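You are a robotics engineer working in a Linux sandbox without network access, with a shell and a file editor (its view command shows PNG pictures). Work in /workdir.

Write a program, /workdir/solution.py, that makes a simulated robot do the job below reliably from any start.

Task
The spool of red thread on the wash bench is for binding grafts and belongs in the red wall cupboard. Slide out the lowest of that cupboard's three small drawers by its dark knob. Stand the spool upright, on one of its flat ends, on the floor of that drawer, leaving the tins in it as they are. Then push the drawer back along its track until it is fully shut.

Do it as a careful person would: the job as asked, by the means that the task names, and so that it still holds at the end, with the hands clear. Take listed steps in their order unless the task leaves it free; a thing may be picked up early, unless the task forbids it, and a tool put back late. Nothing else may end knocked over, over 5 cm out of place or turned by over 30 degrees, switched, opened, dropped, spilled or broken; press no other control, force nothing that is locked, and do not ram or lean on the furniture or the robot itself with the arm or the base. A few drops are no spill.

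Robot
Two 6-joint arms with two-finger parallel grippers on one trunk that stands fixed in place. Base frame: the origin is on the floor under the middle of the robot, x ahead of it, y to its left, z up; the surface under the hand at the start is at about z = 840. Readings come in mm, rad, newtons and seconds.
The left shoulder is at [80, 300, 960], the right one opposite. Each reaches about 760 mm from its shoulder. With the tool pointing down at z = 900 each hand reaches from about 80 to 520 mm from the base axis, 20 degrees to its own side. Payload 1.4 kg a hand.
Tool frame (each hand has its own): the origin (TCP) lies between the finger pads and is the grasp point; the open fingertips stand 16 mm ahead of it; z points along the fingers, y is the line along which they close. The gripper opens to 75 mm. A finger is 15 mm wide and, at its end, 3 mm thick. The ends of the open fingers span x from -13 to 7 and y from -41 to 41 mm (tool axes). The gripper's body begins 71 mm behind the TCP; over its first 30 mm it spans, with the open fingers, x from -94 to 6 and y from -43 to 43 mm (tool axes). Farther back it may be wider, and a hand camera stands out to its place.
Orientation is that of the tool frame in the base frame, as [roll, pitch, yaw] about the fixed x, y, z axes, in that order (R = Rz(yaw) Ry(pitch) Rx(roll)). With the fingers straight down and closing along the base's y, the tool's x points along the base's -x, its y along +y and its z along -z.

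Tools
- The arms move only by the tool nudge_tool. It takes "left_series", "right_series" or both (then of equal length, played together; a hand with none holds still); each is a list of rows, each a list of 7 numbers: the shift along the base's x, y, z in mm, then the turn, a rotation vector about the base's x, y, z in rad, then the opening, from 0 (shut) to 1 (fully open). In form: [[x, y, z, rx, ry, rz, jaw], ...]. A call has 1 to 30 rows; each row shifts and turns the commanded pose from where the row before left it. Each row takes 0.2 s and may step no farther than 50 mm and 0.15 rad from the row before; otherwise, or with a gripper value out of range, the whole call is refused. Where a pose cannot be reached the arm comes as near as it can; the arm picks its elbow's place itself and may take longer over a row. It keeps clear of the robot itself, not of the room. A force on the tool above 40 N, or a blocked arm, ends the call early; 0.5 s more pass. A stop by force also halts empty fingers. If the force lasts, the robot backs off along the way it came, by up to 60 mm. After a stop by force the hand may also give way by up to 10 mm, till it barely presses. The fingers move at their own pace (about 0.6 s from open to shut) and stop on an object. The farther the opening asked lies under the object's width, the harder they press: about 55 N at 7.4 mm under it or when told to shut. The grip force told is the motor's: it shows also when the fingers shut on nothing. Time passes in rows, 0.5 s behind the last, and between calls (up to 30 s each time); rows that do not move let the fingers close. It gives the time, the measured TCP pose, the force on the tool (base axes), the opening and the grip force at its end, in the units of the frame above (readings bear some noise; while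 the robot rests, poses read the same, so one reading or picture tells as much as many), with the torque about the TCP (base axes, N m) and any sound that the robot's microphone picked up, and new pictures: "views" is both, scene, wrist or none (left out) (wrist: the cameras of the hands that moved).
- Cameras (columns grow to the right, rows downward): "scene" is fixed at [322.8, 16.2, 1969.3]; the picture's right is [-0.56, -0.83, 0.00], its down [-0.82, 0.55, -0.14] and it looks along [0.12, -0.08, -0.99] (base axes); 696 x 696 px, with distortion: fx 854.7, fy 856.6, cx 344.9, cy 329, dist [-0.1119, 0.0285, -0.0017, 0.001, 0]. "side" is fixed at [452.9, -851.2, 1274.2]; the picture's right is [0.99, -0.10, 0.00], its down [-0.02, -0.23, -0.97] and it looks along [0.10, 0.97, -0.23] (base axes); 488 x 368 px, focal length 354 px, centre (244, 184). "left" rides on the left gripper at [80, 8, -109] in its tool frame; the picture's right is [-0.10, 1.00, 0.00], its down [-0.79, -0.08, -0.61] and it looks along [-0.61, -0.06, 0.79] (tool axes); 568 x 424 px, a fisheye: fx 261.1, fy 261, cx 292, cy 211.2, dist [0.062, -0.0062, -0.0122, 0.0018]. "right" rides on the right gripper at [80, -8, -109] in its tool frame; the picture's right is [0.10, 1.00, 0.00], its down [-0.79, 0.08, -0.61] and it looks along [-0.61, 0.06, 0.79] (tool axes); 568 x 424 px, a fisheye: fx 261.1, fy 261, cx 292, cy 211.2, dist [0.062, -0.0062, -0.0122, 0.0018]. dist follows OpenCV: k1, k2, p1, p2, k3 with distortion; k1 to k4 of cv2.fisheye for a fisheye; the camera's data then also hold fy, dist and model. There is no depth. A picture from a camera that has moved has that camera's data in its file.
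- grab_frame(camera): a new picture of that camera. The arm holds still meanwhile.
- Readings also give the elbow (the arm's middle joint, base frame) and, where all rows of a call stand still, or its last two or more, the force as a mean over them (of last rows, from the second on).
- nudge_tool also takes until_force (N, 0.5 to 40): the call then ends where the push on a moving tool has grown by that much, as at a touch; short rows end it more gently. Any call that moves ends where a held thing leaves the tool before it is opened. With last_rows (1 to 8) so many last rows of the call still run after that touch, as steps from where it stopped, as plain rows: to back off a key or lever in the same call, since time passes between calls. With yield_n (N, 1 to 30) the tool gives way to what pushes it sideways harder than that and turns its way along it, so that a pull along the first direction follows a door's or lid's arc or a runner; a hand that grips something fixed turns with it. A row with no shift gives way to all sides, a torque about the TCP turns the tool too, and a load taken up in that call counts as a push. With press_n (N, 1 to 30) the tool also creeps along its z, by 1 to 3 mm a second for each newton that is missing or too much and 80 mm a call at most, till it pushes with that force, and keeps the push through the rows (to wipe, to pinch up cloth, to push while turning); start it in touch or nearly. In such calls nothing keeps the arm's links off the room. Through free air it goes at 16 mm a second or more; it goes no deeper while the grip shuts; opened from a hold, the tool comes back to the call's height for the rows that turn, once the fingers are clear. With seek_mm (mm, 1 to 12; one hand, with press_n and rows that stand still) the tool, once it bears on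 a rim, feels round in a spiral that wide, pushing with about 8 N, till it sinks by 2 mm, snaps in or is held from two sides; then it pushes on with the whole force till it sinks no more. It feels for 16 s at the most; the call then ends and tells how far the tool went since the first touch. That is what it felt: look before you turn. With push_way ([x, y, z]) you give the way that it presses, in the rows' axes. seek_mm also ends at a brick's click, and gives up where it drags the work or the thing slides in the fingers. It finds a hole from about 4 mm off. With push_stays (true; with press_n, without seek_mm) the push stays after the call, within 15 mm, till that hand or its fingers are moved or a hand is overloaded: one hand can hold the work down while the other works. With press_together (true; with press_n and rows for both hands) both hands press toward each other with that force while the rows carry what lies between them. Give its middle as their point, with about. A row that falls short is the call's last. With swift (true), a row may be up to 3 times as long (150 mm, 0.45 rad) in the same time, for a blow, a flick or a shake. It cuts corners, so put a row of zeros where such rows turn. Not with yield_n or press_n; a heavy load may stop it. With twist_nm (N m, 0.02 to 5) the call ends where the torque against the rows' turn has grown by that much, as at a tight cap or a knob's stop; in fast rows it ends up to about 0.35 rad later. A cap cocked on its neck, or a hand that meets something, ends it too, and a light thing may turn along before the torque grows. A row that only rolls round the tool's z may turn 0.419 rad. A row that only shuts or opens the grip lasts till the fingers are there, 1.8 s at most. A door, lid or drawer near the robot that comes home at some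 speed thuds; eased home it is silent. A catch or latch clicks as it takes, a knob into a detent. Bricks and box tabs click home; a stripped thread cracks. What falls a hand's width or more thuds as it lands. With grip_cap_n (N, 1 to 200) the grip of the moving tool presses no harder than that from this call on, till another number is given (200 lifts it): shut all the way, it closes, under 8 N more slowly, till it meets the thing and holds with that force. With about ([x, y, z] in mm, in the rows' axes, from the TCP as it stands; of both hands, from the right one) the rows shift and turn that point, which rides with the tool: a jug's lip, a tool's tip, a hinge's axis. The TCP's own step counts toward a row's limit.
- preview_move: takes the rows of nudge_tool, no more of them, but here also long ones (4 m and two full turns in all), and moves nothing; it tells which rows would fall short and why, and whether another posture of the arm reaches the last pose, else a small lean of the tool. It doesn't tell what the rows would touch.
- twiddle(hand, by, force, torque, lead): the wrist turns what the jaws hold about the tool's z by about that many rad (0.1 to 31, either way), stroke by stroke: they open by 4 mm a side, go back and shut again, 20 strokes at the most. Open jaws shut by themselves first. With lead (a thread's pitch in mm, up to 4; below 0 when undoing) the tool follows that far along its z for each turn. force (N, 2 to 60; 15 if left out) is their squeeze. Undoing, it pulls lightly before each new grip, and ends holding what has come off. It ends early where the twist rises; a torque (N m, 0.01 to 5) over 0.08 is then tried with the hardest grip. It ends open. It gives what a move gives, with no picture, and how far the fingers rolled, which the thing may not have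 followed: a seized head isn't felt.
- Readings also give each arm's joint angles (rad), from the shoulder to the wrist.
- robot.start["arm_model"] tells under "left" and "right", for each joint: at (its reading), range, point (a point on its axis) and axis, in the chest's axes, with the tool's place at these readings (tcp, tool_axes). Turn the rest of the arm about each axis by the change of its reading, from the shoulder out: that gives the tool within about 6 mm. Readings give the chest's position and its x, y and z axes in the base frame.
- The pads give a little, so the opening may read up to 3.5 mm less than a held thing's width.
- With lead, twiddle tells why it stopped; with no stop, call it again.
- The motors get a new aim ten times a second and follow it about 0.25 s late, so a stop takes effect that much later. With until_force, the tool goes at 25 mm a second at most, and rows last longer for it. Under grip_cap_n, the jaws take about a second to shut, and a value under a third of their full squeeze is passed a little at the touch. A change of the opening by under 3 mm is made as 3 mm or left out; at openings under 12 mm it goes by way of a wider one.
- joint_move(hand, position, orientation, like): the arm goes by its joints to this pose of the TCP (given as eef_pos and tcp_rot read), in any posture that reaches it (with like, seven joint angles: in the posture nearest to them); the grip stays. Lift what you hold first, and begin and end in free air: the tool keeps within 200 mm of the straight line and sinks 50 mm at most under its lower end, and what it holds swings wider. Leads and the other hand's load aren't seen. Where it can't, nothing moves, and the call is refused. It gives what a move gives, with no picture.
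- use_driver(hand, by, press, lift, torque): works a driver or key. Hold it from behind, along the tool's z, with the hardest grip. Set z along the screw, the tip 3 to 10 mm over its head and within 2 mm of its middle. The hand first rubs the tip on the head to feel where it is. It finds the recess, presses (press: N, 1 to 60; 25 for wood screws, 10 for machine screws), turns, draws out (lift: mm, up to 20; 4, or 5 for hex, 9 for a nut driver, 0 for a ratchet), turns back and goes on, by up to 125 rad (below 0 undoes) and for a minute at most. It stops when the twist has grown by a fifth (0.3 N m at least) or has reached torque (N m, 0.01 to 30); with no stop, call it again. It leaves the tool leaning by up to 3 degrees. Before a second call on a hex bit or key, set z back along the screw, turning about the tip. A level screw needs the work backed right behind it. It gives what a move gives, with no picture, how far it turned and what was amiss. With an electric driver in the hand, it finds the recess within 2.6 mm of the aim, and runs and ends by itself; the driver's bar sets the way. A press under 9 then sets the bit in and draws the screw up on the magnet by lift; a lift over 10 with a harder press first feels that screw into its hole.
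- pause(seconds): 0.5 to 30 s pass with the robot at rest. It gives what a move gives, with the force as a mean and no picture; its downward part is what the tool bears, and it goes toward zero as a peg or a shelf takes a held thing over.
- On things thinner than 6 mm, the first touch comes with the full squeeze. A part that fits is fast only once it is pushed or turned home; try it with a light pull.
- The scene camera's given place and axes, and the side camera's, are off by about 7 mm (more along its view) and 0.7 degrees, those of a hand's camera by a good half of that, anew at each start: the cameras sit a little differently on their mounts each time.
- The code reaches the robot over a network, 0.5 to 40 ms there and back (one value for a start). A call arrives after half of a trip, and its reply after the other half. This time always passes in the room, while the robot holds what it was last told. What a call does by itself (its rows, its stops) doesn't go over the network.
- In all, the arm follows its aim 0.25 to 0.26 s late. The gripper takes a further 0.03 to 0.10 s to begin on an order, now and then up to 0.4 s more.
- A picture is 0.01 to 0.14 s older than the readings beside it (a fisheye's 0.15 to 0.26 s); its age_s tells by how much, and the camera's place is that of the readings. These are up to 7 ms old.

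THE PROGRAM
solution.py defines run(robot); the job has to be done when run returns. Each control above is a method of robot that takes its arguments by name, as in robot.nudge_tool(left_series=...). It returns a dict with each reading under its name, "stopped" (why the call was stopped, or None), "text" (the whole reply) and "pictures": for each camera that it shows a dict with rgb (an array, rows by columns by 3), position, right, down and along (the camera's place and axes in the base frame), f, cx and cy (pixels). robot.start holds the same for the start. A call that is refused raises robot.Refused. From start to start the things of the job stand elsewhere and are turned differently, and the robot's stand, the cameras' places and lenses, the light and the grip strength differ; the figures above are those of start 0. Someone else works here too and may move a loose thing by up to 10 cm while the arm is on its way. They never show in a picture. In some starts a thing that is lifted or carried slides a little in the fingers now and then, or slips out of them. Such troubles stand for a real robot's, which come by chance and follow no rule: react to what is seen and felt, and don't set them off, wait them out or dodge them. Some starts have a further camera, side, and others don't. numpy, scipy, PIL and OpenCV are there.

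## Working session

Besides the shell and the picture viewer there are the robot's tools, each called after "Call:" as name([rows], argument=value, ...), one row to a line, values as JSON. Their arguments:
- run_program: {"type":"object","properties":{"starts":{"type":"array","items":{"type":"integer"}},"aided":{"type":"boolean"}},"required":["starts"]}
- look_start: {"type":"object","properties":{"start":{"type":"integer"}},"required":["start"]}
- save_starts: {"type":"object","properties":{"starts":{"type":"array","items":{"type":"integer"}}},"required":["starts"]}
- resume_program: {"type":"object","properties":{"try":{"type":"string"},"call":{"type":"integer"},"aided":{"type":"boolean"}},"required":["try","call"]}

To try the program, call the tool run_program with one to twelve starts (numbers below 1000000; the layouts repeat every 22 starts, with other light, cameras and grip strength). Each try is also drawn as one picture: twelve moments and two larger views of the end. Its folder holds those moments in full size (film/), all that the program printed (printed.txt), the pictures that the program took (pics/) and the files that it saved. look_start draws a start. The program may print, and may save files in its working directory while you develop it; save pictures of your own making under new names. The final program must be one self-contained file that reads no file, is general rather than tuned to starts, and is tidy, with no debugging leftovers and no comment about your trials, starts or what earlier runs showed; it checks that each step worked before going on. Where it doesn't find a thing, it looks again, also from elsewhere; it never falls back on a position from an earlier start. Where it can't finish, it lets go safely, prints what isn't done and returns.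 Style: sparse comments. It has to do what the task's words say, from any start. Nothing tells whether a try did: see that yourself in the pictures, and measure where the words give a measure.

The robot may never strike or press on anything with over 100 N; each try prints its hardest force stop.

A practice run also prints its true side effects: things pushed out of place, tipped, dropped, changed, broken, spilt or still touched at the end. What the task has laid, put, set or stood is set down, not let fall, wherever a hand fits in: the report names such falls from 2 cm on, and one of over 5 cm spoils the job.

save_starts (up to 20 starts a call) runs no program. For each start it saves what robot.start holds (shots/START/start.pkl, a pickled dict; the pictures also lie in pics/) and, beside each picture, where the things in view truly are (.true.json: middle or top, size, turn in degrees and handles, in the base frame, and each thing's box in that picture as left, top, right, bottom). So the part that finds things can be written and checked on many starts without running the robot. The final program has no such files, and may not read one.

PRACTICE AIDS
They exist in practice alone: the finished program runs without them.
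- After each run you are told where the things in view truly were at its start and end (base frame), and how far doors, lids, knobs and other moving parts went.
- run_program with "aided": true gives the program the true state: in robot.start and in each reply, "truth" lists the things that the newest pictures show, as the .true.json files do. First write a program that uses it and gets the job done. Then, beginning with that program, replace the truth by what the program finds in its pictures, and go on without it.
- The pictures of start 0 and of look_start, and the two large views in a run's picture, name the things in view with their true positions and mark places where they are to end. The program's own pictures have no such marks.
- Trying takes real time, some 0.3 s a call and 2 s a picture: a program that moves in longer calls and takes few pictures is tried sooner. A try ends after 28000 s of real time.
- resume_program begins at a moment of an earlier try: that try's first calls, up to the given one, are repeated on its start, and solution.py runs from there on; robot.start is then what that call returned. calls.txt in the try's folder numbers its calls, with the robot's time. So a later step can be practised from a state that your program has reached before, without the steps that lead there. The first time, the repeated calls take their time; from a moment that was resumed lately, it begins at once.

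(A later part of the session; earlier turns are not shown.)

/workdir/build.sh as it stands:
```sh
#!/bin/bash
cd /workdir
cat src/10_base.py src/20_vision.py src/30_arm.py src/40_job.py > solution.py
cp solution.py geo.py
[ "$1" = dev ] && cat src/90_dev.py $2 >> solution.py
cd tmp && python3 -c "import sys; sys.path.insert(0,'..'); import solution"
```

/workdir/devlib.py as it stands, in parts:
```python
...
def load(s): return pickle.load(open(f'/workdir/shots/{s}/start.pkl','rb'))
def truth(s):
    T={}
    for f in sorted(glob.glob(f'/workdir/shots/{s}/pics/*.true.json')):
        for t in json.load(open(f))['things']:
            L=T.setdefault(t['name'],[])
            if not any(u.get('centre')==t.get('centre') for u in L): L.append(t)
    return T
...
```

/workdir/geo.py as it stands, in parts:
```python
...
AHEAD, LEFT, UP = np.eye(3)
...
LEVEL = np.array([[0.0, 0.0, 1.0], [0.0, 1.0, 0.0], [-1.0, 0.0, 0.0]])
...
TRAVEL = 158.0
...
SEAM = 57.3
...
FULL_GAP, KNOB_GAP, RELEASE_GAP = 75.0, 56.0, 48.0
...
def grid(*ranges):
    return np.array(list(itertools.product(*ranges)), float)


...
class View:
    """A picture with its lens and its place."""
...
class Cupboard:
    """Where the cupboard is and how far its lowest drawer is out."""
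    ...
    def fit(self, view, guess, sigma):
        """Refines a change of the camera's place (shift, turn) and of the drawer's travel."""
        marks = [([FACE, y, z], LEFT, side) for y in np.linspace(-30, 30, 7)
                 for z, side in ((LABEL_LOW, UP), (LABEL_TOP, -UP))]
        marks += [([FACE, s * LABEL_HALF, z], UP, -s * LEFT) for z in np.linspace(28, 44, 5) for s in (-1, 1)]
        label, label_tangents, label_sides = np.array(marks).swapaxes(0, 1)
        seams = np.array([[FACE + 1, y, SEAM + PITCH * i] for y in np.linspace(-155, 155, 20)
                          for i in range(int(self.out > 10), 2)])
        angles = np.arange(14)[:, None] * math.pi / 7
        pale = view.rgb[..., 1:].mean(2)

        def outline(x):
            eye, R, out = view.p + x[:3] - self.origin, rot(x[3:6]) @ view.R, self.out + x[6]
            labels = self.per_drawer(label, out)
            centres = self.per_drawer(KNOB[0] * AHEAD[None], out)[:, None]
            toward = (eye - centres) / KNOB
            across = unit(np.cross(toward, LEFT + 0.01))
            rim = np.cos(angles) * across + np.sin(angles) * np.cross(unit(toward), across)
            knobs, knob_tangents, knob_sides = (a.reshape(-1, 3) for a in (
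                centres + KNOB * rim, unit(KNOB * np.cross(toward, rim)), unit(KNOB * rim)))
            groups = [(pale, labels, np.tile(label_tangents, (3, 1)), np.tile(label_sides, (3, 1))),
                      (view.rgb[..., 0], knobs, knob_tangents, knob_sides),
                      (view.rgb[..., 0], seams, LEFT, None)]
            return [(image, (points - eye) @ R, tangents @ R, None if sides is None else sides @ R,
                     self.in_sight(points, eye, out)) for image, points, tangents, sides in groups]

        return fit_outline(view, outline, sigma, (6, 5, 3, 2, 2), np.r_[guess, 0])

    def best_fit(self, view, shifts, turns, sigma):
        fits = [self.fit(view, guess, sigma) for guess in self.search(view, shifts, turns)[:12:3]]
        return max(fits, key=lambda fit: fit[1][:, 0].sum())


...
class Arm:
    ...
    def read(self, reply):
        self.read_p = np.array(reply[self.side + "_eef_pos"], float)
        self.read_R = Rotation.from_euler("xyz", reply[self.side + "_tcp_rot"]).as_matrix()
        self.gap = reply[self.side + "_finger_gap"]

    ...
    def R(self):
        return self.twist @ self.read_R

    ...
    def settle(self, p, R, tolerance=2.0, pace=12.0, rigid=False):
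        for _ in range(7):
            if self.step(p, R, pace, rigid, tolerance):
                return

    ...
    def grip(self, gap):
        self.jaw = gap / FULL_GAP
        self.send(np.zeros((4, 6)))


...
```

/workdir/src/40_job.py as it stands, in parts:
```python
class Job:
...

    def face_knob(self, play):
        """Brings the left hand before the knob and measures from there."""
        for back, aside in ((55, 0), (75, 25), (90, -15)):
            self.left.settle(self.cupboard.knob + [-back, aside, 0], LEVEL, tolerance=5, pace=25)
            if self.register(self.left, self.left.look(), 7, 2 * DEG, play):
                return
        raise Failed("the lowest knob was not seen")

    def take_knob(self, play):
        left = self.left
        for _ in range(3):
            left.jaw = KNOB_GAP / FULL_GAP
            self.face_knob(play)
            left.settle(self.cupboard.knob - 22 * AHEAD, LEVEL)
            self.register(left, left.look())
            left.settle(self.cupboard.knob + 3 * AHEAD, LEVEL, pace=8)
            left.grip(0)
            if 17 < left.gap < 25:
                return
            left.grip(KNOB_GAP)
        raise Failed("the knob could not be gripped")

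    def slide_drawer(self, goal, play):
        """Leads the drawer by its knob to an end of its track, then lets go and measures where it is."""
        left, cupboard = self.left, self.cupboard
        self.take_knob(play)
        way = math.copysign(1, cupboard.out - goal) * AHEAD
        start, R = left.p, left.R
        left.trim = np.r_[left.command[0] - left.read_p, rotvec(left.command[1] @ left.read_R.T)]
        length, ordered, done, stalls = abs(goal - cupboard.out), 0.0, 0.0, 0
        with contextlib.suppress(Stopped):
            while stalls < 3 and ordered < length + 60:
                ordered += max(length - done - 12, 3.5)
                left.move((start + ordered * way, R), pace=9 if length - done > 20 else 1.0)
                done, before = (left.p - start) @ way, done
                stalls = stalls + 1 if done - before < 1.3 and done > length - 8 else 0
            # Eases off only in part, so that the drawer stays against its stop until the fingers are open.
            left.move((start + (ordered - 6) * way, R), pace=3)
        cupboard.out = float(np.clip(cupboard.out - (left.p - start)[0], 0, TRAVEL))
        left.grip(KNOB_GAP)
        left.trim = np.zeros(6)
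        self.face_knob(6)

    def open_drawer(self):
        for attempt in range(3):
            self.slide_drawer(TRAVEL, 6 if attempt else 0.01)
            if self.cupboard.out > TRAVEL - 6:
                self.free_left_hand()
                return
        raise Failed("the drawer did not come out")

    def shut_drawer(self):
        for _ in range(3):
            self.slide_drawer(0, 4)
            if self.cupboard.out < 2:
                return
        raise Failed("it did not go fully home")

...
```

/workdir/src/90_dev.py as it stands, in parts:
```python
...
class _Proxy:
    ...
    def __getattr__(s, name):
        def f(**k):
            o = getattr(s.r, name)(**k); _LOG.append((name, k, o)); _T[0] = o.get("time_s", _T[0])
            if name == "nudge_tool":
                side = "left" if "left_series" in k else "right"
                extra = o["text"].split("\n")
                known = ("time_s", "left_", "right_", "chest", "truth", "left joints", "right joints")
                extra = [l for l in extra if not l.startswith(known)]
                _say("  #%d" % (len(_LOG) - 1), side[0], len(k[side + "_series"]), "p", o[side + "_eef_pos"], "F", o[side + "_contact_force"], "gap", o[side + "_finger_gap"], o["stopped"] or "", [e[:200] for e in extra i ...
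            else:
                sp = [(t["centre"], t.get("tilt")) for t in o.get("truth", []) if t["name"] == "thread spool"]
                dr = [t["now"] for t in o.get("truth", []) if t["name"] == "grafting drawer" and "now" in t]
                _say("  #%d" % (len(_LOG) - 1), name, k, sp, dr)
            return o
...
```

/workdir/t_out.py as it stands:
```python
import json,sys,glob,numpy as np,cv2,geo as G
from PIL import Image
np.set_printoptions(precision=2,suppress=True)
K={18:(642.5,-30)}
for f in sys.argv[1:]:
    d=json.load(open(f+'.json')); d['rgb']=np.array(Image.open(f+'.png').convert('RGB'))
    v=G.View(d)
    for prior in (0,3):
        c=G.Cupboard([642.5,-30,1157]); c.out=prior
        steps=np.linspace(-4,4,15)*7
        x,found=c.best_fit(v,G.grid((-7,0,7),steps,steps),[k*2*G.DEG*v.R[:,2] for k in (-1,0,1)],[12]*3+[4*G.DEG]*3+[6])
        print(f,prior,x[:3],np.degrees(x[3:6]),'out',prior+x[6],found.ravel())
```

View /workdir/tmp/o.png

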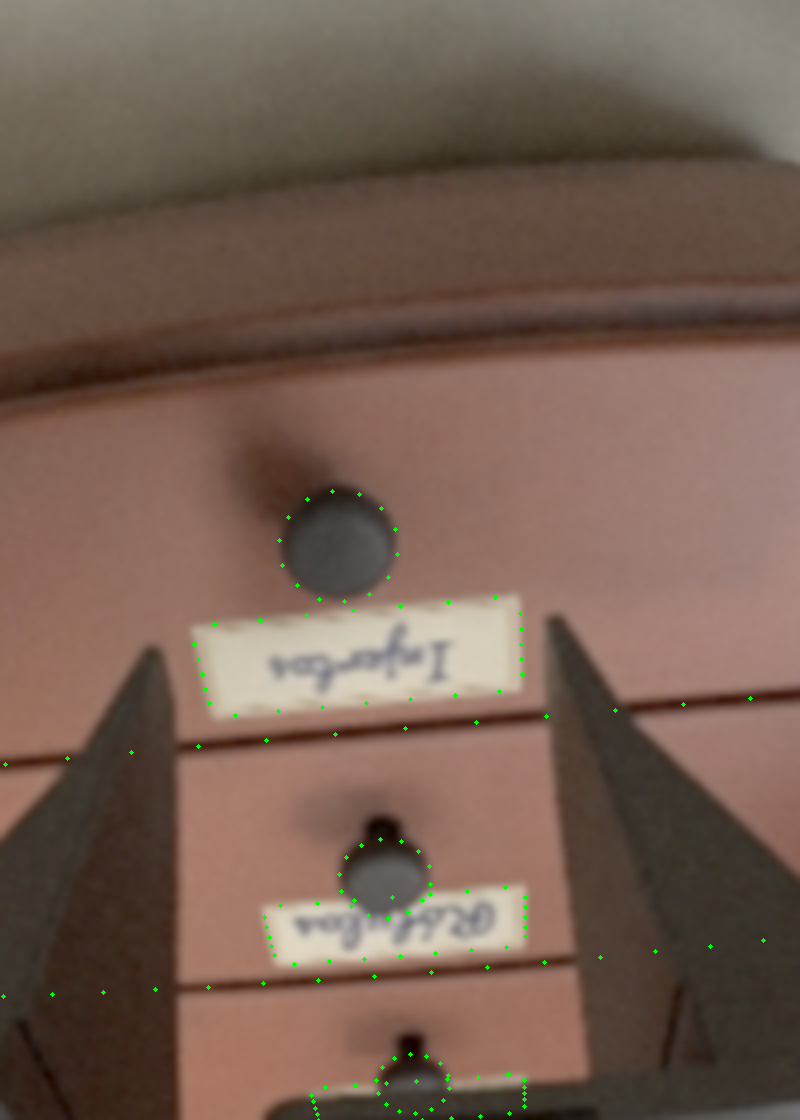

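```bash
cd /workdir && cat > t_out3.py <<'E'
import json,sys,glob,re,numpy as np,devlib as D,types
from PIL import Image
src=open('geo.py').read()
def variant(*reps):
    s=src
    for a,b in reps:
        assert a in s,a
        s=s.replace(a,b)
    m=types.ModuleType('m'); exec(s,m.__dict__); return m
V={'now':variant(),
   'noseam1':variant(('range(int(self.out > 10), 2)','range(1, 2)')),
   'half':variant(('(view.rgb[..., 0], seams, LEFT, None)','(view.rgb[..., 0], seams - 0.5*out*AHEAD*(seams[:,2:]<SEAM+1), LEFT, None)')),
   'full':variant(('(view.rgb[..., 0], seams, LEFT, None)','(view.rgb[..., 0], seams - out*AHEAD*(seams[:,2:]<SEAM+1), LEFT, None)'))}
print(list(V))
for run in sorted(glob.glob('runs/028_*')+glob.glob('runs/029_*')):
    st=int(run.split('start')[1]); f=sorted(glob.glob(run+'/pics/*left.png'))[-1][:-4]
    o=np.array(D.truth(st%22)['grafting drawer'][0]['centre'])-[99.5,0,1]
    d=json.load(open(f+'.json')); d['rgb']=np.array(Image.open(f+'.png').convert('RGB'))
    r=[]
    for G in V.values():
        v=G.View(d); c=G.Cupboard(o); steps=np.linspace(-4,4,15)*7
        x,found=c.best_fit(v,G.grid((-7,0,7),steps,steps),[k*2*G.DEG*v.R[:,2] for k in (-1,0,1)],[12]*3+[4*G.DEG]*3+[6])
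        r.append('%5.2f (%d)'%(x[6],found[:,0].sum()))
    print(st,*r)
E
python3 t_out3.py
```

```text
['now', 'noseam1', 'half', 'full']
5000 -0.39 (72)  7.23 (61) -0.97 (73)  7.81 (75)
5001  0.27 (111)  0.55 (94)  0.36 (112)  0.10 (112)
5002  0.56 (107)  0.70 (90)  0.81 (107) -0.01 (107)
5003 -5.47 (55) -6.93 (55) -6.69 (58) -7.32 (74)
5004 -0.06 (124) -0.77 (108) -0.65 (126) -0.57 (125)
5005  0.62 (135)  0.70 (117)  0.75 (135)  0.13 (134)
5006  0.63 (123)  0.65 (106)  0.70 (123)  0.12 (123)
5007  0.82 (56) -3.62 (57) -3.17 (62) -12.20 (85)
5008  0.94 (135)  1.21 (117)  1.28 (133)  0.46 (134)
5009  0.78 (121)  1.16 (105)  1.19 (119)  0.38 (121)
5010  0.51 (106)  0.27 (92)  0.67 (106) -0.42 (112)
5011  0.54 (134)  0.83 (117)  0.81 (134)  0.37 (134)
5012  0.71 (126)  0.94 (108)  1.22 (126) -0.01 (125)
5013  0.43 (116)  0.43 (100)  0.55 (116)  0.06 (116)
5014  0.64 (136)  1.00 (119)  1.02 (136)  0.50 (136)
5015  0.60 (133)  0.63 (116)  0.78 (133) -0.06 (133)
5016  0.61 (137)  0.83 (119)  0.89 (137)  0.33 (137)
5017  0.54 (119)  0.60 (102)  0.63 (120)  0.18 (120)
5018  0.66 (119)  0.92 (101)  0.98 (120)  0.26 (120)
5019  0.23 (123)  0.03 (106)  0.15 (123) -0.21 (123)
5020 -0.10 (38) -0.02 (37) -0.02 (38)  0.05 (38)
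5021  0.63 (120)  0.72 (103)  0.76 (119)  0.14 (120)
```

```bash
cd /workdir && cat > solution.py <<'E'
def run(robot):
    s = robot.start
    print("start", s.get("left_eef_pos"), s.get("left_tcp_rot"), s.get("left_contact_force"), s.get("left_finger_gap"))
    o = robot.grab_frame(camera="left")
    print([(x["name"], x.get("now"), x["centre"]) for x in o.get("truth", []) if "grafting drawer" in x["name"]])
    for d in ([-20,0,0],[-20,0,0],[-20,0,0],[0,30,0]):
        robot.nudge_tool(left_series=[d+[0,0,0,1]]+[[0,0,0,0,0,0,1]]*3)
        o = robot.grab_frame(camera="left")
        print([(x["name"], x.get("now"), x["centre"]) for x in o.get("truth", []) if "grafting drawer" in x["name"]])
E
```

```text
(no output)
```

Call:
resume_program(try="029_start5012", call=107, aided=true)

```text
start 5012: the program ran to its end; ended at 166 s after 9 calls; force stops 0; side effects: none; picture: runs/032_start5012/film.png
truly, at the start (base frame, mm): grafting drawer middle [742.0, -30.0, 1158.0], slid to 0.0 (shut 0.0, open 158.0); thread spool middle [657.0, -292.0, 862.0], turned 124.0 degrees; soap tablet middle [440.0, -334.0, 849.0], turned -90.0 degrees; soap tablet middle [440.0, -389.0, 849.0], turned -78.0 degrees; soap tablet middle [510.0, -334.0, 849.0], turned -66.0 degrees; soap tablet middle [510.0, -389.0, 849.0], turned -54.0 degrees; well pump switch middle [526.0, 325.0, 752.0], turned to -30.0 degrees (shut -30.0, open 30.0); peg drawer middle [573.0, -456.0, 702.0], slid to 0.0 (shut 0.0, open 360.0); dish cloth middle [490.0, -616.0, 841.0], its own corners [[358.0, -544.0, 841.0], [359.0, -548.0, 843.0], [619.0, -548.0, 843.0], [620.0, -547.0, 841.0]], 53% lying open; hand pump lever middle [220.0, 636.0, 993.0], turned to -0.0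 degrees (shut 0.0, open 35.0); pot of basil middle [760.0, -521.0, 965.0], turned -90.0 degrees; suction valve middle [385.0, 600.0, 580.0], turned to 90.0 degrees (shut 0.0, open 90.0)
truly, at the end (base frame, mm): grafting drawer middle [740.0, -30.0, 1158.0], slid to 2.2 (shut 0.0, open 158.0); soap tablet middle [440.0, -334.0, 849.0], turned -90.0 degrees; soap tablet middle [440.0, -389.0, 849.0], turned -78.0 degrees; soap tablet middle [510.0, -334.0, 849.0], turned -66.0 degrees; soap tablet middle [510.0, -389.0, 849.0], turned -54.0 degrees; plant tag drawer middle [742.0, -30.0, 1247.0], slid to 0.0 (shut 0.0, open 158.0); raffia drawer middle [742.0, -30.0, 1335.0], slid to 0.0 (shut 0.0, open 158.0); dish cloth middle [490.0, -616.0, 841.0], its own corners [[358.0, -544.0, 841.0], [359.0, -548.0, 843.0], [619.0, -548.0, 843.0], [620.0, -547.0, 841.0]], 53% lying open; fertiliser box middle [744.0, -58.0, 1482.0], turned -89.0 degrees; peg drawer middle [573.0, -456.0, 702.0], slid to 0.0 (shut 0.0, open 360.0); well pump plug middle [888.0, -20.0, 950.0], turned -90.0 degrees; pot of basil middle [760.0, -521.0, 965.0], turned -90.0 degrees; button drawer middle [786.0, -333.0, 1276.0], slid to 0.0 (shut 0.0, open 115.0)
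truly, parts that move: grafting drawer slides from 0 (shut) to 158 (open) mm: 0 at the start, 0 to 2.2 on the way, 2.2 at the end; well pump switch turns from -30 (shut) to 30 (open) degrees: -30 at the start, -30 to -30 on the way, -30 at the end; peg drawer slides from 0 (shut) to 360 (open) mm: 0 at the start, 0 to 0 on the way, 0 at the end; hand pump lever turns from 0 (shut) to 35 (open) degrees: -0 at the start, -0 to -0 on the way, -0 at the end; suction valve turns from 0 (shut) to 90 (open) degrees: 90 at the start, 90 to 90 on the way, 90 at the end; plant tag drawer slides from 0 (shut) to 158 (open) mm: 0 at the start, 0 to 0 on the way, 0 at the end; raffia drawer slides from 0 (shut) to 158 (open) mm: 0 at the start, 0 to 0 on the way, 0 at the end; button drawer slides from 0 (shut) to 115 (open) mm: 0 at the start, 0 to 0 on the way, 0 at the end
start [591.4, -25.6, 1149.2] [1.822, 1.476, 1.849] [-1.0, 1.9, -2.8] 55.9
[('grafting drawer', 2.2, [740.0, -30.0, 1158.0])]
[('grafting drawer', 2.2, [740.0, -30.0, 1158.0])]
[('grafting drawer', 2.2, [740.0, -30.0, 1158.0])]
[('grafting drawer', 2.2, [740.0, -30.0, 1158.0])]
[('grafting drawer', 2.2, [740.0, -30.0, 1158.0])]
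```

```bash
cd /workdir && ./build.sh
ls runs/032_start5012/pics; python3 t_out.py $(ls runs/032_start5012/pics/*left.png | sed 's/.png//') | cut -c1-200
```

```text
133_left.json
133_left.png
136_left.json
136_left.png
138_left.json
138_left.png
140_left.json
140_left.png
142_left.json
142_left.png
runs/032_start5012/pics/133_left 0 [-3.48 -2.94 -4.49] [-4.79 -3.12 -1.32] out 0.7220353175035692 [65.75 72.   33.03 42.   26.14 40.  ]
runs/032_start5012/pics/133_left 3 [-3.45 -2.94 -4.49] [-4.78 -3.12 -1.31] out 0.6895802998213068 [65.72 72.   33.03 42.   26.23 40.  ]
runs/032_start5012/pics/136_left 0 [-6.89 -3.94 -1.67] [-4.96 -2.33 -1.27] out 1.441232388436342 [69.   72.   39.   42.   29.13 40.  ]
runs/032_start5012/pics/136_left 3 [-6.88 -3.93 -1.66] [-4.97 -2.33 -1.28] out 1.5035467817310175 [69.   72.   39.   42.   29.01 40.  ]
runs/032_start5012/pics/138_left 0 [-7.69 -4.   -1.53] [-5.   -2.17 -1.31] out 1.2386587713386221 [71.   72.   39.   42.   31.63 40.  ]
runs/032_start5012/pics/138_left 3 [-7.88 -3.99 -1.46] [-5.   -2.14 -1.31] out 1.2797389137215234 [71.  72.  39.  42.  31.7 40. ]
runs/032_start5012/pics/140_left 0 [-6.33 -5.06 -2.3 ] [-5.04 -2.43 -1.17] out 1.1605851127555815 [71.   72.   40.   42.   33.26 40.  ]
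runs/032_start5012/pics/140_left 3 [-6.39 -5.06 -2.24] [-5.04 -2.41 -1.17] out 1.2142944698560216 [71.   72.   40.   42.   33.26 40.  ]
runs/032_start5012/pics/142_left 0 [-9.08 -5.39 -1.36] [-5.   -2.28 -1.49] out 1.4746676482947578 [70.   72.   39.   42.   31.46 40.  ]
runs/032_start5012/pics/142_left 3 [-9.18 -5.39 -1.27] [-5.   -2.26 -1.49] out 1.5479955282474325 [70.   72.   39.   42.   31.46 40.  ]
```

```bash
cd /workdir && cat > t_out4.py <<'E'
import json,sys,glob,re,numpy as np,devlib as D,geo as G
from PIL import Image
for run in sorted(glob.glob('runs/029_*')):
    st=int(run.split('start')[1]); fs=sorted(glob.glob(run+'/pics/*left.png'))
    o=np.array(D.truth(st%22)['grafting drawer'][0]['centre'])-[99.5,0,1]
    r=[]
    for f in (fs[1],fs[2],fs[-1]):
        d=json.load(open(f[:-4]+'.json')); d['rgb']=np.array(Image.open(f).convert('RGB'))
        v=G.View(d); c=G.Cupboard(o); steps=np.linspace(-4,4,25)*10
        x,found=c.best_fit(v,G.grid((-14,-7,0,7,14),steps,steps),[k*2*G.DEG*v.R[:,2] for k in (-2,-1,0,1,2)],[12]*3+[4*G.DEG]*3+[6])
        r.append('%5.2f (%d)'%(x[6],found[:,0].sum()))
    print(st,*r)
E
python3 t_out4.py
```

```text
5011  0.12 (150)  0.74 (137)  0.54 (134)
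5012 -0.46 (148)  0.22 (119)  0.71 (126)
5013  0.25 (145)  0.21 (132)  0.44 (116)
5014  0.09 (148)  0.65 (137)  0.64 (136)
5015  0.34 (147)  0.72 (135)  0.60 (133)
5016  0.11 (146)  0.70 (139)  0.61 (137)
5017  0.67 (146)  0.62 (137)  0.54 (119)
5018  0.05 (145)  0.66 (137)  0.66 (119)
5019  0.08 (145)  0.36 (134)  0.23 (123)
5020  0.11 (143)  0.52 (130)  0.73 (106)
5021  0.15 (147)  0.60 (136)  0.63 (120)
```

```bash
cd /workdir && python3 - <<'E'
p='src/40_job.py'
s=open(p).read()
def rep(a,b):
    global s
    assert s.count(a)==1,a
    s=s.replace(a,b)
rep('''    def face_knob(self, play):
        """Brings the left hand before the knob and measures from there."""
        for back, aside in ((55, 0), (75, 25), (90, -15)):
            self.left.settle(self.cupboard.knob + [-back, aside, 0], LEVEL, tolerance=5, pace=25)
''','''    def face_knob(self, play, distance=55):
        """Brings the left hand before the knob and measures from there."""
        for back, aside in ((0, 0), (20, 25), (35, -15)):
            self.left.settle(self.cupboard.knob + [-distance - back, aside, 0], LEVEL, tolerance=5, pace=25)
''')
rep('''"""Leads the drawer by its knob to an end of its track, then lets go and measures where it is."""''','''"""Leads the drawer by its knob until it meets an end of its track, and lets go."""''')
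rep('''        left.grip(KNOB_GAP)
        left.trim = np.zeros(6)
        self.face_knob(6)
''','''        left.grip(KNOB_GAP)
''')
rep('''            self.slide_drawer(TRAVEL, 6 if attempt else 0.01)
''','''            self.slide_drawer(TRAVEL, 6 if attempt else 0.01)
            self.face_knob(6)
''')
rep('''            self.slide_drawer(0, 4)
            if self.cupboard.out < 2:
''','''            self.slide_drawer(0, 4)
            self.face_knob(6, 110)  # from here all three fronts are in view
            if self.cupboard.out < 1.2:
''')
open(p,'w').write(s)
E
./build.sh dev; python3 -c "print([(s,s%22) for s in (5012,502,506,510,515,516,523,524,525,531,535,541)])"
```

```text
[(5012, 18), (502, 18), (506, 0), (510, 4), (515, 9), (516, 10), (523, 17), (524, 18), (525, 19), (531, 3), (535, 7), (541, 13)]
```

Call:
run_program(starts=[5012,502,506,516,517,523,525,531], aided=true)

```text
start 5012: the program ran to its end; ended at 180 s after 120 calls; force stops 0; side effects: none; picture: runs/033_start5012/film.png
truly, at the start (base frame, mm): grafting drawer middle [742.0, -30.0, 1158.0], slid to 0.0 (shut 0.0, open 158.0); thread spool middle [657.0, -292.0, 862.0], turned 124.0 degrees; soap tablet middle [440.0, -334.0, 849.0], turned -90.0 degrees; soap tablet middle [440.0, -389.0, 849.0], turned -78.0 degrees; soap tablet middle [510.0, -334.0, 849.0], turned -66.0 degrees; soap tablet middle [510.0, -389.0, 849.0], turned -54.0 degrees; well pump switch middle [526.0, 325.0, 752.0], turned to -30.0 degrees (shut -30.0, open 30.0); peg drawer middle [573.0, -456.0, 702.0], slid to 0.0 (shut 0.0, open 360.0); dish cloth middle [490.0, -616.0, 841.0], its own corners [[358.0, -544.0, 841.0], [359.0, -548.0, 843.0], [619.0, -548.0, 843.0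], [620.0, -547.0, 841.0]], 53% lying open; hand pump lever middle [220.0, 636.0, 993.0], turned to -0.0 degrees (shut 0.0, open 35.0); pot of basil middle [760.0, -521.0, 965.0], turned -90.0 degrees; suction valve middle [385.0, 600.0, 580.0], turned to 90.0 degrees (shut 0.0, open 90.0)
truly, at the end (base frame, mm): grafting drawer middle [742.0, -30.0, 1158.0], slid to -0.0 (shut 0.0, open 158.0); thread spool middle [771.0, -126.0, 1161.0], turned 133.0 degrees; soap tablet middle [440.0, -334.0, 849.0], turned -90.0 degrees; soap tablet middle [440.0, -389.0, 849.0], turned -78.0 degrees; soap tablet middle [510.0, -334.0, 849.0], turned -66.0 degrees; soap tablet middle [510.0, -389.0, 849.0], turned -54.0 degrees; dish cloth middle [490.0, -616.0, 841.0], its own corners [[358.0, -544.0, 841.0], [359.0, -548.0, 843.0], [619.0, -548.0, 843.0], [620.0, -547.0, 841.0]], 53% lying open; well pump switch middle [526.0, 325.0, 752.0], turned to -30.0 degrees (shut -30.0, open 30.0); priming cock middle [565.0, 432.0, 830.0], turned to -0.0 degrees (shut 0.0, open 90.0); peg drawer middle [573.0, -456.0, 702.0], slid to 0.0 (shut 0.0, open 360.0); pot of basil middle [760.0, -521.0, 965.0], turned -90.0 degrees; plant tag drawer middle [742.0, -30.0, 1247.0], slid to 0.0 (shut 0.0, open 158.0)
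truly, parts that move: grafting drawer slides from 0 (shut) to 158 (open) mm: 0 at the start, 0 to 158.4 on the way, -0 at the end; well pump switch turns from -30 (shut) to 30 (open) degrees: -30 at the start, -30 to -30 on the way, -30 at the end; peg drawer slides from 0 (shut) to 360 (open) mm: 0 at the start, 0 to 0 on the way, 0 at the end; hand pump lever turns from 0 (shut) to 35 (open) degrees: -0 at the start, -0 to -0 on the way, -0 at the end; suction valve turns from 0 (shut) to 90 (open) degrees: 90 at the start, 90 to 90 on the way, 90 at the end; priming cock turns from 0 (shut) to 90 (open) degrees: -0 at the start, -0 to -0 on the way, -0 at the end; plant tag drawer slides from 0 (shut) to 158 (open) mm: 0 at the start, 0 to 0 on the way, 0 at the end; raffia drawer slides from 0 (shut) to 158 (open) mm: 0 at the start, 0 to 0 on the way, 0 at the end
Done: the spool stands in the drawer, and that is shut.

start 502: the program ran to its end; ended at 168 s after 108 calls; force stops 0; side effects: none; picture: runs/033_start502/film.png
truly, at the start (base frame, mm): grafting drawer middle [742.0, -30.0, 1158.0], slid to 0.0 (shut 0.0, open 158.0); thread spool middle [657.0, -292.0, 862.0], turned 124.0 degrees; soap tablet middle [440.0, -334.0, 849.0], turned -90.0 degrees; soap tablet middle [440.0, -389.0, 849.0], turned -78.0 degrees; soap tablet middle [510.0, -334.0, 849.0], turned -66.0 degrees; soap tablet middle [510.0, -389.0, 849.0], turned -54.0 degrees; well pump switch middle [526.0, 325.0, 752.0], turned to -30.0 degrees (shut -30.0, open 30.0); priming cock middle [565.0, 432.0, 830.0], turned to -0.0 degrees (shut 0.0, open 90.0); peg drawer middle [573.0, -456.0, 702.0], slid to 0.0 (shut 0.0, open 360.0); dish cloth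 middle [490.0, -616.0, 841.0], its own corners [[358.0, -544.0, 841.0], [359.0, -548.0, 843.0], [619.0, -548.0, 843.0], [620.0, -547.0, 841.0]], 53% lying open; hand pump lever middle [220.0, 636.0, 993.0], turned to -0.0 degrees (shut 0.0, open 35.0); pot of basil middle [760.0, -521.0, 965.0], turned -90.0 degrees; suction valve middle [385.0, 600.0, 580.0], turned to 90.0 degrees (shut 0.0, open 90.0)
truly, at the end (base frame, mm): grafting drawer middle [742.0, -30.0, 1158.0], slid to -0.0 (shut 0.0, open 158.0); thread spool middle [769.0, -125.0, 1161.0], turned 142.0 degrees; soap tablet middle [440.0, -334.0, 849.0], turned -90.0 degrees; soap tablet middle [440.0, -389.0, 849.0], turned -78.0 degrees; soap tablet middle [510.0, -334.0, 849.0], turned -66.0 degrees; soap tablet middle [510.0, -389.0, 849.0], turned -54.0 degrees; dish cloth middle [490.0, -616.0, 841.0], its own corners [[358.0, -544.0, 841.0], [359.0, -548.0, 843.0], [619.0, -548.0, 843.0], [620.0, -547.0, 841.0]], 53% lying open; well pump switch middle [526.0, 325.0, 752.0], turned to -30.0 degrees (shut -30.0, open 30.0); priming cock middle [565.0, 432.0, 830.0], turned to -0.0 degrees (shut 0.0, open 90.0); peg drawer middle [573.0, -456.0, 702.0], slid to 0.0 (shut 0.0, open 360.0); pot of basil middle [760.0, -521.0, 965.0], turned -90.0 degrees; plant tag drawer middle [742.0, -30.0, 1247.0], slid to 0.0 (shut 0.0, open 158.0)
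truly, parts that move: grafting drawer slides from 0 (shut) to 158 (open) mm: 0 at the start, 0 to 158.4 on the way, -0 at the end; well pump switch turns from -30 (shut) to 30 (open) degrees: -30 at the start, -30 to -30 on the way, -30 at the end; priming cock turns from 0 (shut) to 90 (open) degrees: -0 at the start, -0 to -0 on the way, -0 at the end; peg drawer slides from 0 (shut) to 360 (open) mm: 0 at the start, 0 to 0 on the way, 0 at the end; hand pump lever turns from 0 (shut) to 35 (open) degrees: -0 at the start, -0 to -0 on the way, -0 at the end; suction valve turns from 0 (shut) to 90 (open) degrees: 90 at the start, 90 to 90 on the way, 90 at the end; plant tag drawer slides from 0 (shut) to 158 (open) mm: 0 at the start, 0 to 0 on the way, 0 at the end; raffia drawer slides from 0 (shut) to 158 (open) mm: 0 at the start, 0 to 0 on the way, 0 at the end
Done: the spool stands in the drawer, and that is shut.

start 506: the program ran to its end; ended at 166 s after 104 calls; force stops 0; side effects: none; picture: runs/033_start506/film.png
truly, at the start (base frame, mm): grafting drawer middle [692.0, -30.0, 1158.0], slid to 0.0 (shut 0.0, open 158.0); thread spool middle [549.0, -297.0, 862.0], turned 16.0 degrees; soap tablet middle [393.0, -300.0, 849.0], turned -66.0 degrees; soap tablet middle [393.0, -355.0, 849.0], turned -54.0 degrees; soap tablet middle [323.0, -300.0, 849.0], turned -90.0 degrees; soap tablet middle [323.0, -355.0, 849.0], turned -78.0 degrees; well pump switch middle [476.0, 325.0, 752.0], turned to -30.0 degrees (shut -30.0, open 30.0); priming cock middle [515.0, 432.0, 830.0], turned to -0.0 degrees (shut 0.0, open 90.0); peg drawer middle [523.0, -456.0, 702.0], slid to 0.0 (shut 0.0, open 360.0); dish cloth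 middle [440.0, -616.0, 841.0], its own corners [[308.0, -544.0, 841.0], [309.0, -548.0, 843.0], [569.0, -548.0, 843.0], [570.0, -547.0, 841.0]], 53% lying open; pot of basil middle [710.0, -521.0, 965.0], turned -90.0 degrees; hand pump lever middle [170.0, 636.0, 993.0], turned to -0.0 degrees (shut 0.0, open 35.0); suction valve middle [335.0, 600.0, 580.0], turned to 90.0 degrees (shut 0.0, open 90.0)
truly, at the end (base frame, mm): grafting drawer middle [692.0, -30.0, 1158.0], slid to -0.0 (shut 0.0, open 158.0); thread spool middle [712.0, -124.0, 1161.0], turned 13.0 degrees; soap tablet middle [393.0, -355.0, 849.0], turned -54.0 degrees; soap tablet middle [393.0, -300.0, 849.0], turned -66.0 degrees; soap tablet middle [323.0, -355.0, 849.0], turned -78.0 degrees; soap tablet middle [323.0, -300.0, 849.0], turned -90.0 degrees; dish cloth middle [440.0, -616.0, 841.0], its own corners [[308.0, -544.0, 841.0], [309.0, -548.0, 843.0], [569.0, -548.0, 843.0], [570.0, -547.0, 841.0]], 53% lying open; priming cock middle [515.0, 432.0, 830.0], turned to -0.0 degrees (shut 0.0, open 90.0); well pump switch middle [476.0, 325.0, 752.0], turned to -30.0 degrees (shut -30.0, open 30.0); peg drawer middle [523.0, -456.0, 702.0], slid to 0.0 (shut 0.0, open 360.0); pot of basil middle [710.0, -521.0, 965.0], turned -90.0 degrees; plant tag drawer middle [692.0, -30.0, 1247.0], slid to 0.0 (shut 0.0, open 158.0); button drawer middle [736.0, -333.0, 1276.0], slid to 0.0 (shut 0.0, open 115.0); elastic drawer middle [736.0, -448.0, 1276.0], slid to 0.0 (shut 0.0, open 115.0); raffia drawer middle [692.0, -30.0, 1335.0], slid to 0.0 (shut 0.0, open 158.0)
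truly, parts that move: grafting drawer slides from 0 (shut) to 158 (open) mm: 0 at the start, 0 to 158.4 on the way, -0 at the end; well pump switch turns from -30 (shut) to 30 (open) degrees: -30 at the start, -30 to -30 on the way, -30 at the end; priming cock turns from 0 (shut) to 90 (open) degrees: -0 at the start, -0 to -0 on the way, -0 at the end; peg drawer slides from 0 (shut) to 360 (open) mm: 0 at the start, 0 to 0 on the way, 0 at the end; hand pump lever turns from 0 (shut) to 35 (open) degrees: -0 at the start, -0 to -0 on the way, -0 at the end; suction valve turns from 0 (shut) to 90 (open) degrees: 90 at the start, 90 to 90 on the way, 90 at the end; plant tag drawer slides from 0 (shut) to 158 (open) mm: 0 at the start, 0 to 0 on the way, 0 at the end; button drawer slides from 0 (shut) to 115 (open) mm: 0 at the start, 0 to 0 on the way, 0 at the end
Done: the spool stands in the drawer, and that is shut.

start 516: the program ran to its end; ended at 178 s after 118 calls; force stops 0; side effects: none; picture: runs/033_start516/film.png
truly, at the start (base frame, mm): grafting drawer middle [742.0, -30.0, 1158.0], slid to 0.0 (shut 0.0, open 158.0); thread spool middle [637.0, -320.0, 862.0], turned -86.0 degrees; soap tablet middle [440.0, -414.0, 849.0], turned -90.0 degrees; soap tablet middle [510.0, -414.0, 849.0], turned -66.0 degrees; soap tablet middle [440.0, -469.0, 849.0], turned -78.0 degrees; well pump switch middle [526.0, 325.0, 752.0], turned to -30.0 degrees (shut -30.0, open 30.0); soap tablet middle [510.0, -469.0, 849.0], turned -54.0 degrees; priming cock middle [565.0, 432.0, 830.0], turned to -0.0 degrees (shut 0.0, open 90.0); peg drawer middle [573.0, -456.0, 702.0], slid to 0.0 (shut 0.0, open 360.0); dish cloth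 middle [490.0, -616.0, 841.0], its own corners [[358.0, -544.0, 841.0], [359.0, -548.0, 843.0], [619.0, -548.0, 843.0], [620.0, -547.0, 841.0]], 53% lying open; hand pump lever middle [220.0, 636.0, 993.0], turned to -0.0 degrees (shut 0.0, open 35.0); pot of basil middle [760.0, -521.0, 965.0], turned -90.0 degrees; suction valve middle [385.0, 600.0, 580.0], turned to 90.0 degrees (shut 0.0, open 90.0)
truly, at the end (base frame, mm): grafting drawer middle [742.0, -30.0, 1158.0], slid to -0.0 (shut 0.0, open 158.0); thread spool middle [771.0, -126.0, 1161.0], turned -83.0 degrees; soap tablet middle [440.0, -414.0, 849.0], turned -90.0 degrees; soap tablet middle [510.0, -414.0, 849.0], turned -66.0 degrees; soap tablet middle [440.0, -469.0, 849.0], turned -78.0 degrees; soap tablet middle [510.0, -469.0, 849.0], turned -54.0 degrees; dish cloth middle [490.0, -616.0, 841.0], its own corners [[358.0, -544.0, 841.0], [359.0, -548.0, 843.0], [619.0, -548.0, 843.0], [620.0, -547.0, 841.0]], 53% lying open; well pump switch middle [526.0, 325.0, 752.0], turned to -30.0 degrees (shut -30.0, open 30.0); peg drawer middle [573.0, -456.0, 702.0], slid to 0.0 (shut 0.0, open 360.0); priming cock middle [565.0, 432.0, 830.0], turned to -0.0 degrees (shut 0.0, open 90.0); pot of basil middle [760.0, -521.0, 965.0], turned -90.0 degrees
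truly, parts that move: grafting drawer slides from 0 (shut) to 158 (open) mm: 0 at the start, 0 to 158.4 on the way, -0 at the end; well pump switch turns from -30 (shut) to 30 (open) degrees: -30 at the start, -30 to -30 on the way, -30 at the end; priming cock turns from 0 (shut) to 90 (open) degrees: -0 at the start, -0 to -0 on the way, -0 at the end; peg drawer slides from 0 (shut) to 360 (open) mm: 0 at the start, 0 to 0 on the way, 0 at the end; hand pump lever turns from 0 (shut) to 35 (open) degrees: -0 at the start, -0 to -0 on the way, -0 at the end; suction valve turns from 0 (shut) to 90 (open) degrees: 90 at the start, 90 to 90 on the way, 90 at the end; plant tag drawer slides from 0 (shut) to 158 (open) mm: 0 at the start, 0 to 0 on the way, 0 at the end; raffia drawer slides from 0 (shut) to 158 (open) mm: 0 at the start, 0 to 0 on the way, 0 at the end
Done: the spool stands in the drawer, and that is shut.

start 517: the program ran to its end; ended at 179 s after 115 calls; force stops 0; side effects: none; picture: runs/033_start517/film.png
truly, at the start (base frame, mm): grafting drawer middle [742.0, -30.0, 1158.0], slid to 0.0 (shut 0.0, open 158.0); thread spool middle [584.0, -263.0, 862.0], turned 129.0 degrees; soap tablet middle [440.0, -363.0, 849.0], turned -90.0 degrees; soap tablet middle [440.0, -418.0, 849.0], turned -78.0 degrees; soap tablet middle [510.0, -363.0, 849.0], turned -66.0 degrees; soap tablet middle [510.0, -418.0, 849.0], turned -54.0 degrees; well pump switch middle [526.0, 325.0, 752.0], turned to -30.0 degrees (shut -30.0, open 30.0); priming cock middle [565.0, 432.0, 830.0], turned to -0.0 degrees (shut 0.0, open 90.0); peg drawer middle [573.0, -456.0, 702.0], slid to 0.0 (shut 0.0, open 360.0); dish cloth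 middle [490.0, -616.0, 841.0], its own corners [[358.0, -544.0, 841.0], [359.0, -548.0, 843.0], [619.0, -548.0, 843.0], [620.0, -547.0, 841.0]], 53% lying open; hand pump lever middle [220.0, 636.0, 993.0], turned to -0.0 degrees (shut 0.0, open 35.0); pot of basil middle [760.0, -521.0, 965.0], turned -90.0 degrees; suction valve middle [385.0, 600.0, 580.0], turned to 90.0 degrees (shut 0.0, open 90.0)
truly, at the end (base frame, mm): grafting drawer middle [742.0, -30.0, 1158.0], slid to -0.0 (shut 0.0, open 158.0); thread spool middle [771.0, -125.0, 1161.0], turned 130.0 degrees; soap tablet middle [440.0, -363.0, 849.0], turned -90.0 degrees; soap tablet middle [440.0, -418.0, 849.0], turned -78.0 degrees; soap tablet middle [510.0, -363.0, 849.0], turned -66.0 degrees; soap tablet middle [510.0, -418.0, 849.0], turned -54.0 degrees; dish cloth middle [490.0, -616.0, 841.0], its own corners [[358.0, -544.0, 841.0], [359.0, -548.0, 843.0], [619.0, -548.0, 843.0], [620.0, -547.0, 841.0]], 53% lying open; well pump switch middle [526.0, 325.0, 752.0], turned to -30.0 degrees (shut -30.0, open 30.0); peg drawer middle [573.0, -456.0, 702.0], slid to 0.0 (shut 0.0, open 360.0); priming cock middle [565.0, 432.0, 830.0], turned to -0.0 degrees (shut 0.0, open 90.0); pot of basil middle [760.0, -521.0, 965.0], turned -90.0 degrees; plant tag drawer middle [742.0, -30.0, 1247.0], slid to 0.0 (shut 0.0, open 158.0)
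truly, parts that move: grafting drawer slides from 0 (shut) to 158 (open) mm: 0 at the start, 0 to 158.4 on the way, -0 at the end; well pump switch turns from -30 (shut) to 30 (open) degrees: -30 at the start, -30 to -30 on the way, -30 at the end; priming cock turns from 0 (shut) to 90 (open) degrees: -0 at the start, -0 to -0 on the way, -0 at the end; peg drawer slides from 0 (shut) to 360 (open) mm: 0 at the start, 0 to 0 on the way, 0 at the end; hand pump lever turns from 0 (shut) to 35 (open) degrees: -0 at the start, -0 to -0 on the way, -0 at the end; suction valve turns from 0 (shut) to 90 (open) degrees: 90 at the start, 90 to 90 on the way, 90 at the end; plant tag drawer slides from 0 (shut) to 158 (open) mm: 0 at the start, 0 to 0 on the way, 0 at the end; raffia drawer slides from 0 (shut) to 158 (open) mm: 0 at the start, 0 to 0 on the way, 0 at the end
Done: the spool stands in the drawer, and that is shut.

start 523: the program ran to its end; ended at 192 s after 130 calls; force stops 0; side effects: none; picture: runs/033_start523/film.png
truly, at the start (base frame, mm): grafting drawer middle [742.0, 20.0, 1158.0], slid to 0.0 (shut 0.0, open 158.0); thread spool middle [750.0, -241.0, 862.0], turned -160.0 degrees; grafting drawer top [780.0, 20.0, 1139.0], turned -90.0 degrees; soap tablet middle [583.0, -305.0, 849.0], turned -78.0 degrees; soap tablet middle [583.0, -250.0, 849.0], turned -90.0 degrees; well pump switch middle [526.0, 375.0, 752.0], turned to -30.0 degrees (shut -30.0, open 30.0); priming cock middle [565.0, 482.0, 830.0], turned to -0.0 degrees (shut 0.0, open 90.0); soap tablet middle [653.0, -305.0, 849.0], turned -54.0 degrees; soap tablet middle [653.0, -250.0, 849.0], turned -66.0 degrees; peg drawer middle [573.0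, -406.0, 702.0], slid to 0.0 (shut 0.0, open 360.0); dish cloth middle [490.0, -566.0, 841.0], its own corners [[358.0, -494.0, 841.0], [359.0, -498.0, 843.0], [619.0, -498.0, 843.0], [620.0, -497.0, 841.0]], 53% lying open; pot of basil middle [760.0, -471.0, 965.0], turned -90.0 degrees; hand pump lever middle [220.0, 686.0, 993.0], turned to -0.0 degrees (shut 0.0, open 35.0)
truly, at the end (base frame, mm): grafting drawer middle [742.0, 20.0, 1158.0], slid to 0.0 (shut 0.0, open 158.0); thread spool middle [773.0, -75.0, 1161.0], turned -142.0 degrees; soap tablet middle [583.0, -305.0, 849.0], turned -78.0 degrees; soap tablet middle [583.0, -250.0, 849.0], turned -90.0 degrees; dish cloth middle [490.0, -566.0, 841.0], its own corners [[358.0, -494.0, 841.0], [359.0, -498.0, 843.0], [619.0, -498.0, 843.0], [620.0, -497.0, 841.0]], 53% lying open; soap tablet middle [653.0, -305.0, 849.0], turned -54.0 degrees; soap tablet middle [653.0, -250.0, 849.0], turned -66.0 degrees; peg drawer middle [573.0, -406.0, 702.0], slid to 0.0 (shut 0.0, open 360.0); well pump switch middle [526.0, 375.0, 752.0], turned to -30.0 degrees (shut -30.0, open 30.0); plant tag drawer middle [742.0, 20.0, 1247.0], slid to 0.0 (shut 0.0, open 158.0); priming cock middle [565.0, 482.0, 830.0], turned to -0.0 degrees (shut 0.0, open 90.0); pot of basil middle [760.0, -471.0, 965.0], turned -90.0 degrees
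truly, parts that move: grafting drawer slides from 0 (shut) to 158 (open) mm: 0 at the start, 0 to 158.4 on the way, 0 at the end; well pump switch turns from -30 (shut) to 30 (open) degrees: -30 at the start, -30 to -30 on the way, -30 at the end; priming cock turns from 0 (shut) to 90 (open) degrees: -0 at the start, -0 to -0 on the way, -0 at the end; peg drawer slides from 0 (shut) to 360 (open) mm: 0 at the start, 0 to 0 on the way, 0 at the end; hand pump lever turns from 0 (shut) to 35 (open) degrees: -0 at the start, -0 to -0 on the way, -0 at the end; plant tag drawer slides from 0 (shut) to 158 (open) mm: 0 at the start, 0 to 0 on the way, 0 at the end; raffia drawer slides from 0 (shut) to 158 (open) mm: 0 at the start, 0 to 0 on the way, 0 at the end; button drawer slides from 0 (shut) to 115 (open) mm: 0 at the start, 0 to 0 on the way, 0 at the end
Done: the spool stands in the drawer, and that is shut.

start 525: the program ran to its end; ended at 122 s after 70 calls; force stops 0; side effects: none; picture: runs/033_start525/film.png
truly, at the start (base frame, mm): grafting drawer middle [742.0, 20.0, 1158.0], slid to 0.0 (shut 0.0, open 158.0); thread spool middle [760.0, -250.0, 862.0], turned -118.0 degrees; well pump switch middle [526.0, 375.0, 752.0], turned to -30.0 degrees (shut -30.0, open 30.0); soap tablet middle [606.0, -305.0, 849.0], turned -78.0 degrees; soap tablet middle [606.0, -250.0, 849.0], turned -90.0 degrees; priming cock middle [565.0, 482.0, 830.0], turned to -0.0 degrees (shut 0.0, open 90.0); peg drawer middle [573.0, -406.0, 702.0], slid to 0.0 (shut 0.0, open 360.0); dish cloth middle [490.0, -566.0, 841.0], its own corners [[358.0, -494.0, 841.0], [359.0, -498.0, 843.0], [619.0, -498.0, 843.0], [620.0, -497.0,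 841.0]], 53% lying open; soap tablet middle [676.0, -305.0, 849.0], turned -54.0 degrees; soap tablet middle [676.0, -250.0, 849.0], turned -66.0 degrees; pot of basil middle [760.0, -471.0, 965.0], turned -90.0 degrees; hand pump lever middle [220.0, 686.0, 993.0], turned to -0.0 degrees (shut 0.0, open 35.0)
truly, at the end (base frame, mm): grafting drawer middle [742.0, 20.0, 1158.0], slid to -0.0 (shut 0.0, open 158.0); thread spool middle [832.0, -275.0, 862.0], turned -118.0 degrees; soap tablet middle [606.0, -305.0, 849.0], turned -78.0 degrees; soap tablet middle [606.0, -250.0, 849.0], turned -90.0 degrees; dish cloth middle [490.0, -566.0, 841.0], its own corners [[358.0, -494.0, 841.0], [359.0, -498.0, 843.0], [619.0, -498.0, 843.0], [620.0, -497.0, 841.0]], 53% lying open; soap tablet middle [676.0, -305.0, 849.0], turned -54.0 degrees; soap tablet middle [676.0, -250.0, 849.0], turned -66.0 degrees; peg drawer middle [573.0, -406.0, 702.0], slid to 0.0 (shut 0.0, open 360.0); pot of basil middle [760.0, -471.0, 965.0], turned -90.0 degrees; well pump switch middle [526.0, 375.0, 752.0], turned to -30.0 degrees (shut -30.0, open 30.0); priming cock middle [565.0, 482.0, 830.0], turned to -0.0 degrees (shut 0.0, open 90.0); plant tag drawer middle [742.0, 20.0, 1247.0], slid to 0.0 (shut 0.0, open 158.0)
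truly, parts that move: grafting drawer slides from 0 (shut) to 158 (open) mm: 0 at the start, 0 to 158.4 on the way, -0 at the end; well pump switch turns from -30 (shut) to 30 (open) degrees: -30 at the start, -30 to -30 on the way, -30 at the end; priming cock turns from 0 (shut) to 90 (open) degrees: -0 at the start, -0 to -0 on the way, -0 at the end; peg drawer slides from 0 (shut) to 360 (open) mm: 0 at the start, 0 to 0 on the way, 0 at the end; hand pump lever turns from 0 (shut) to 35 (open) degrees: -0 at the start, -0 to -0 on the way, -0 at the end; plant tag drawer slides from 0 (shut) to 158 (open) mm: 0 at the start, 0 to 0 on the way, 0 at the end; raffia drawer slides from 0 (shut) to 158 (open) mm: 0 at the start, 0 to 0 on the way, 0 at the end; button drawer slides from 0 (shut) to 115 (open) mm: 0 at the start, 0 to 0 on the way, 0 at the end
Not done: the spool does not stand in the drawer (the hand cannot reach the spool where it is)

start 531: the program ran to its end; ended at 164 s after 104 calls; force stops 0; side effects: none; picture: runs/033_start531/film.png
truly, at the start (base frame, mm): grafting drawer middle [692.0, 20.0, 1158.0], slid to 0.0 (shut 0.0, open 158.0); thread spool middle [590.0, -206.0, 862.0], turned -168.0 degrees; soap tablet middle [390.0, -274.0, 849.0], turned -78.0 degrees; soap tablet middle [460.0, -274.0, 849.0], turned -54.0 degrees; soap tablet middle [390.0, -219.0, 849.0], turned -90.0 degrees; soap tablet middle [460.0, -219.0, 849.0], turned -66.0 degrees; well pump switch middle [476.0, 375.0, 752.0], turned to -30.0 degrees (shut -30.0, open 30.0); priming cock middle [515.0, 482.0, 830.0], turned to -0.0 degrees (shut 0.0, open 90.0); peg drawer middle [523.0, -406.0, 702.0], slid to 0.0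 (shut 0.0, open 360.0); dish cloth middle [440.0, -566.0, 841.0], its own corners [[308.0, -494.0, 841.0], [309.0, -498.0, 843.0], [569.0, -498.0, 843.0], [570.0, -497.0, 841.0]], 53% lying open; pot of basil middle [710.0, -471.0, 965.0], turned -90.0 degrees
truly, at the end (base frame, mm): grafting drawer middle [692.0, 20.0, 1158.0], slid to -0.0 (shut 0.0, open 158.0); thread spool middle [726.0, -73.0, 1161.0], turned -170.0 degrees; soap tablet middle [390.0, -274.0, 849.0], turned -78.0 degrees; soap tablet middle [460.0, -274.0, 849.0], turned -54.0 degrees; soap tablet middle [390.0, -219.0, 849.0], turned -90.0 degrees; soap tablet middle [460.0, -219.0, 849.0], turned -66.0 degrees; dish cloth middle [440.0, -566.0, 841.0], its own corners [[308.0, -494.0, 841.0], [309.0, -498.0, 843.0], [569.0, -498.0, 843.0], [570.0, -497.0, 841.0]], 53% lying open; pot of basil middle [710.0, -471.0, 965.0], turned -90.0 degrees; peg drawer middle [523.0, -406.0, 702.0], slid to 0.0 (shut 0.0, open 360.0); plant tag drawer middle [692.0, 20.0, 1247.0], slid to 0.0 (shut 0.0, open 158.0); well pump switch middle [476.0, 375.0, 752.0], turned to -30.0 degrees (shut -30.0, open 30.0); button drawer middle [736.0, -283.0, 1276.0], slid to 0.0 (shut 0.0, open 115.0); elastic drawer middle [736.0, -398.0, 1276.0], slid to 0.0 (shut 0.0, open 115.0); raffia drawer middle [692.0, 20.0, 1335.0], slid to 0.0 (shut 0.0, open 158.0); thimble drawer middle [736.0, -513.0, 1276.0], slid to 0.0 (shut 0.0, open 115.0)
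truly, parts that move: grafting drawer slides from 0 (shut) to 158 (open) mm: 0 at the start, 0 to 158.4 on the way, -0 at the end; well pump switch turns from -30 (shut) to 30 (open) degrees: -30 at the start, -30 to -30 on the way, -30 at the end; priming cock turns from 0 (shut) to 90 (open) degrees: -0 at the start, -0 to -0 on the way, -0 at the end; peg drawer slides from 0 (shut) to 360 (open) mm: 0 at the start, 0 to 0 on the way, 0 at the end; plant tag drawer slides from 0 (shut) to 158 (open) mm: 0 at the start, 0 to 0 on the way, 0 at the end; raffia drawer slides from 0 (shut) to 158 (open) mm: 0 at the start, 0 to 0 on the way, 0 at the end; button drawer slides from 0 (shut) to 115 (open) mm: 0 at the start, 0 to 0 on the way, 0 at the end; elastic drawer slides from 0 (shut) to 115 (open) mm: 0 at the start, 0 to 0 on the way, 0 at the end
Done: the spool stands in the drawer, and that is shut.
```

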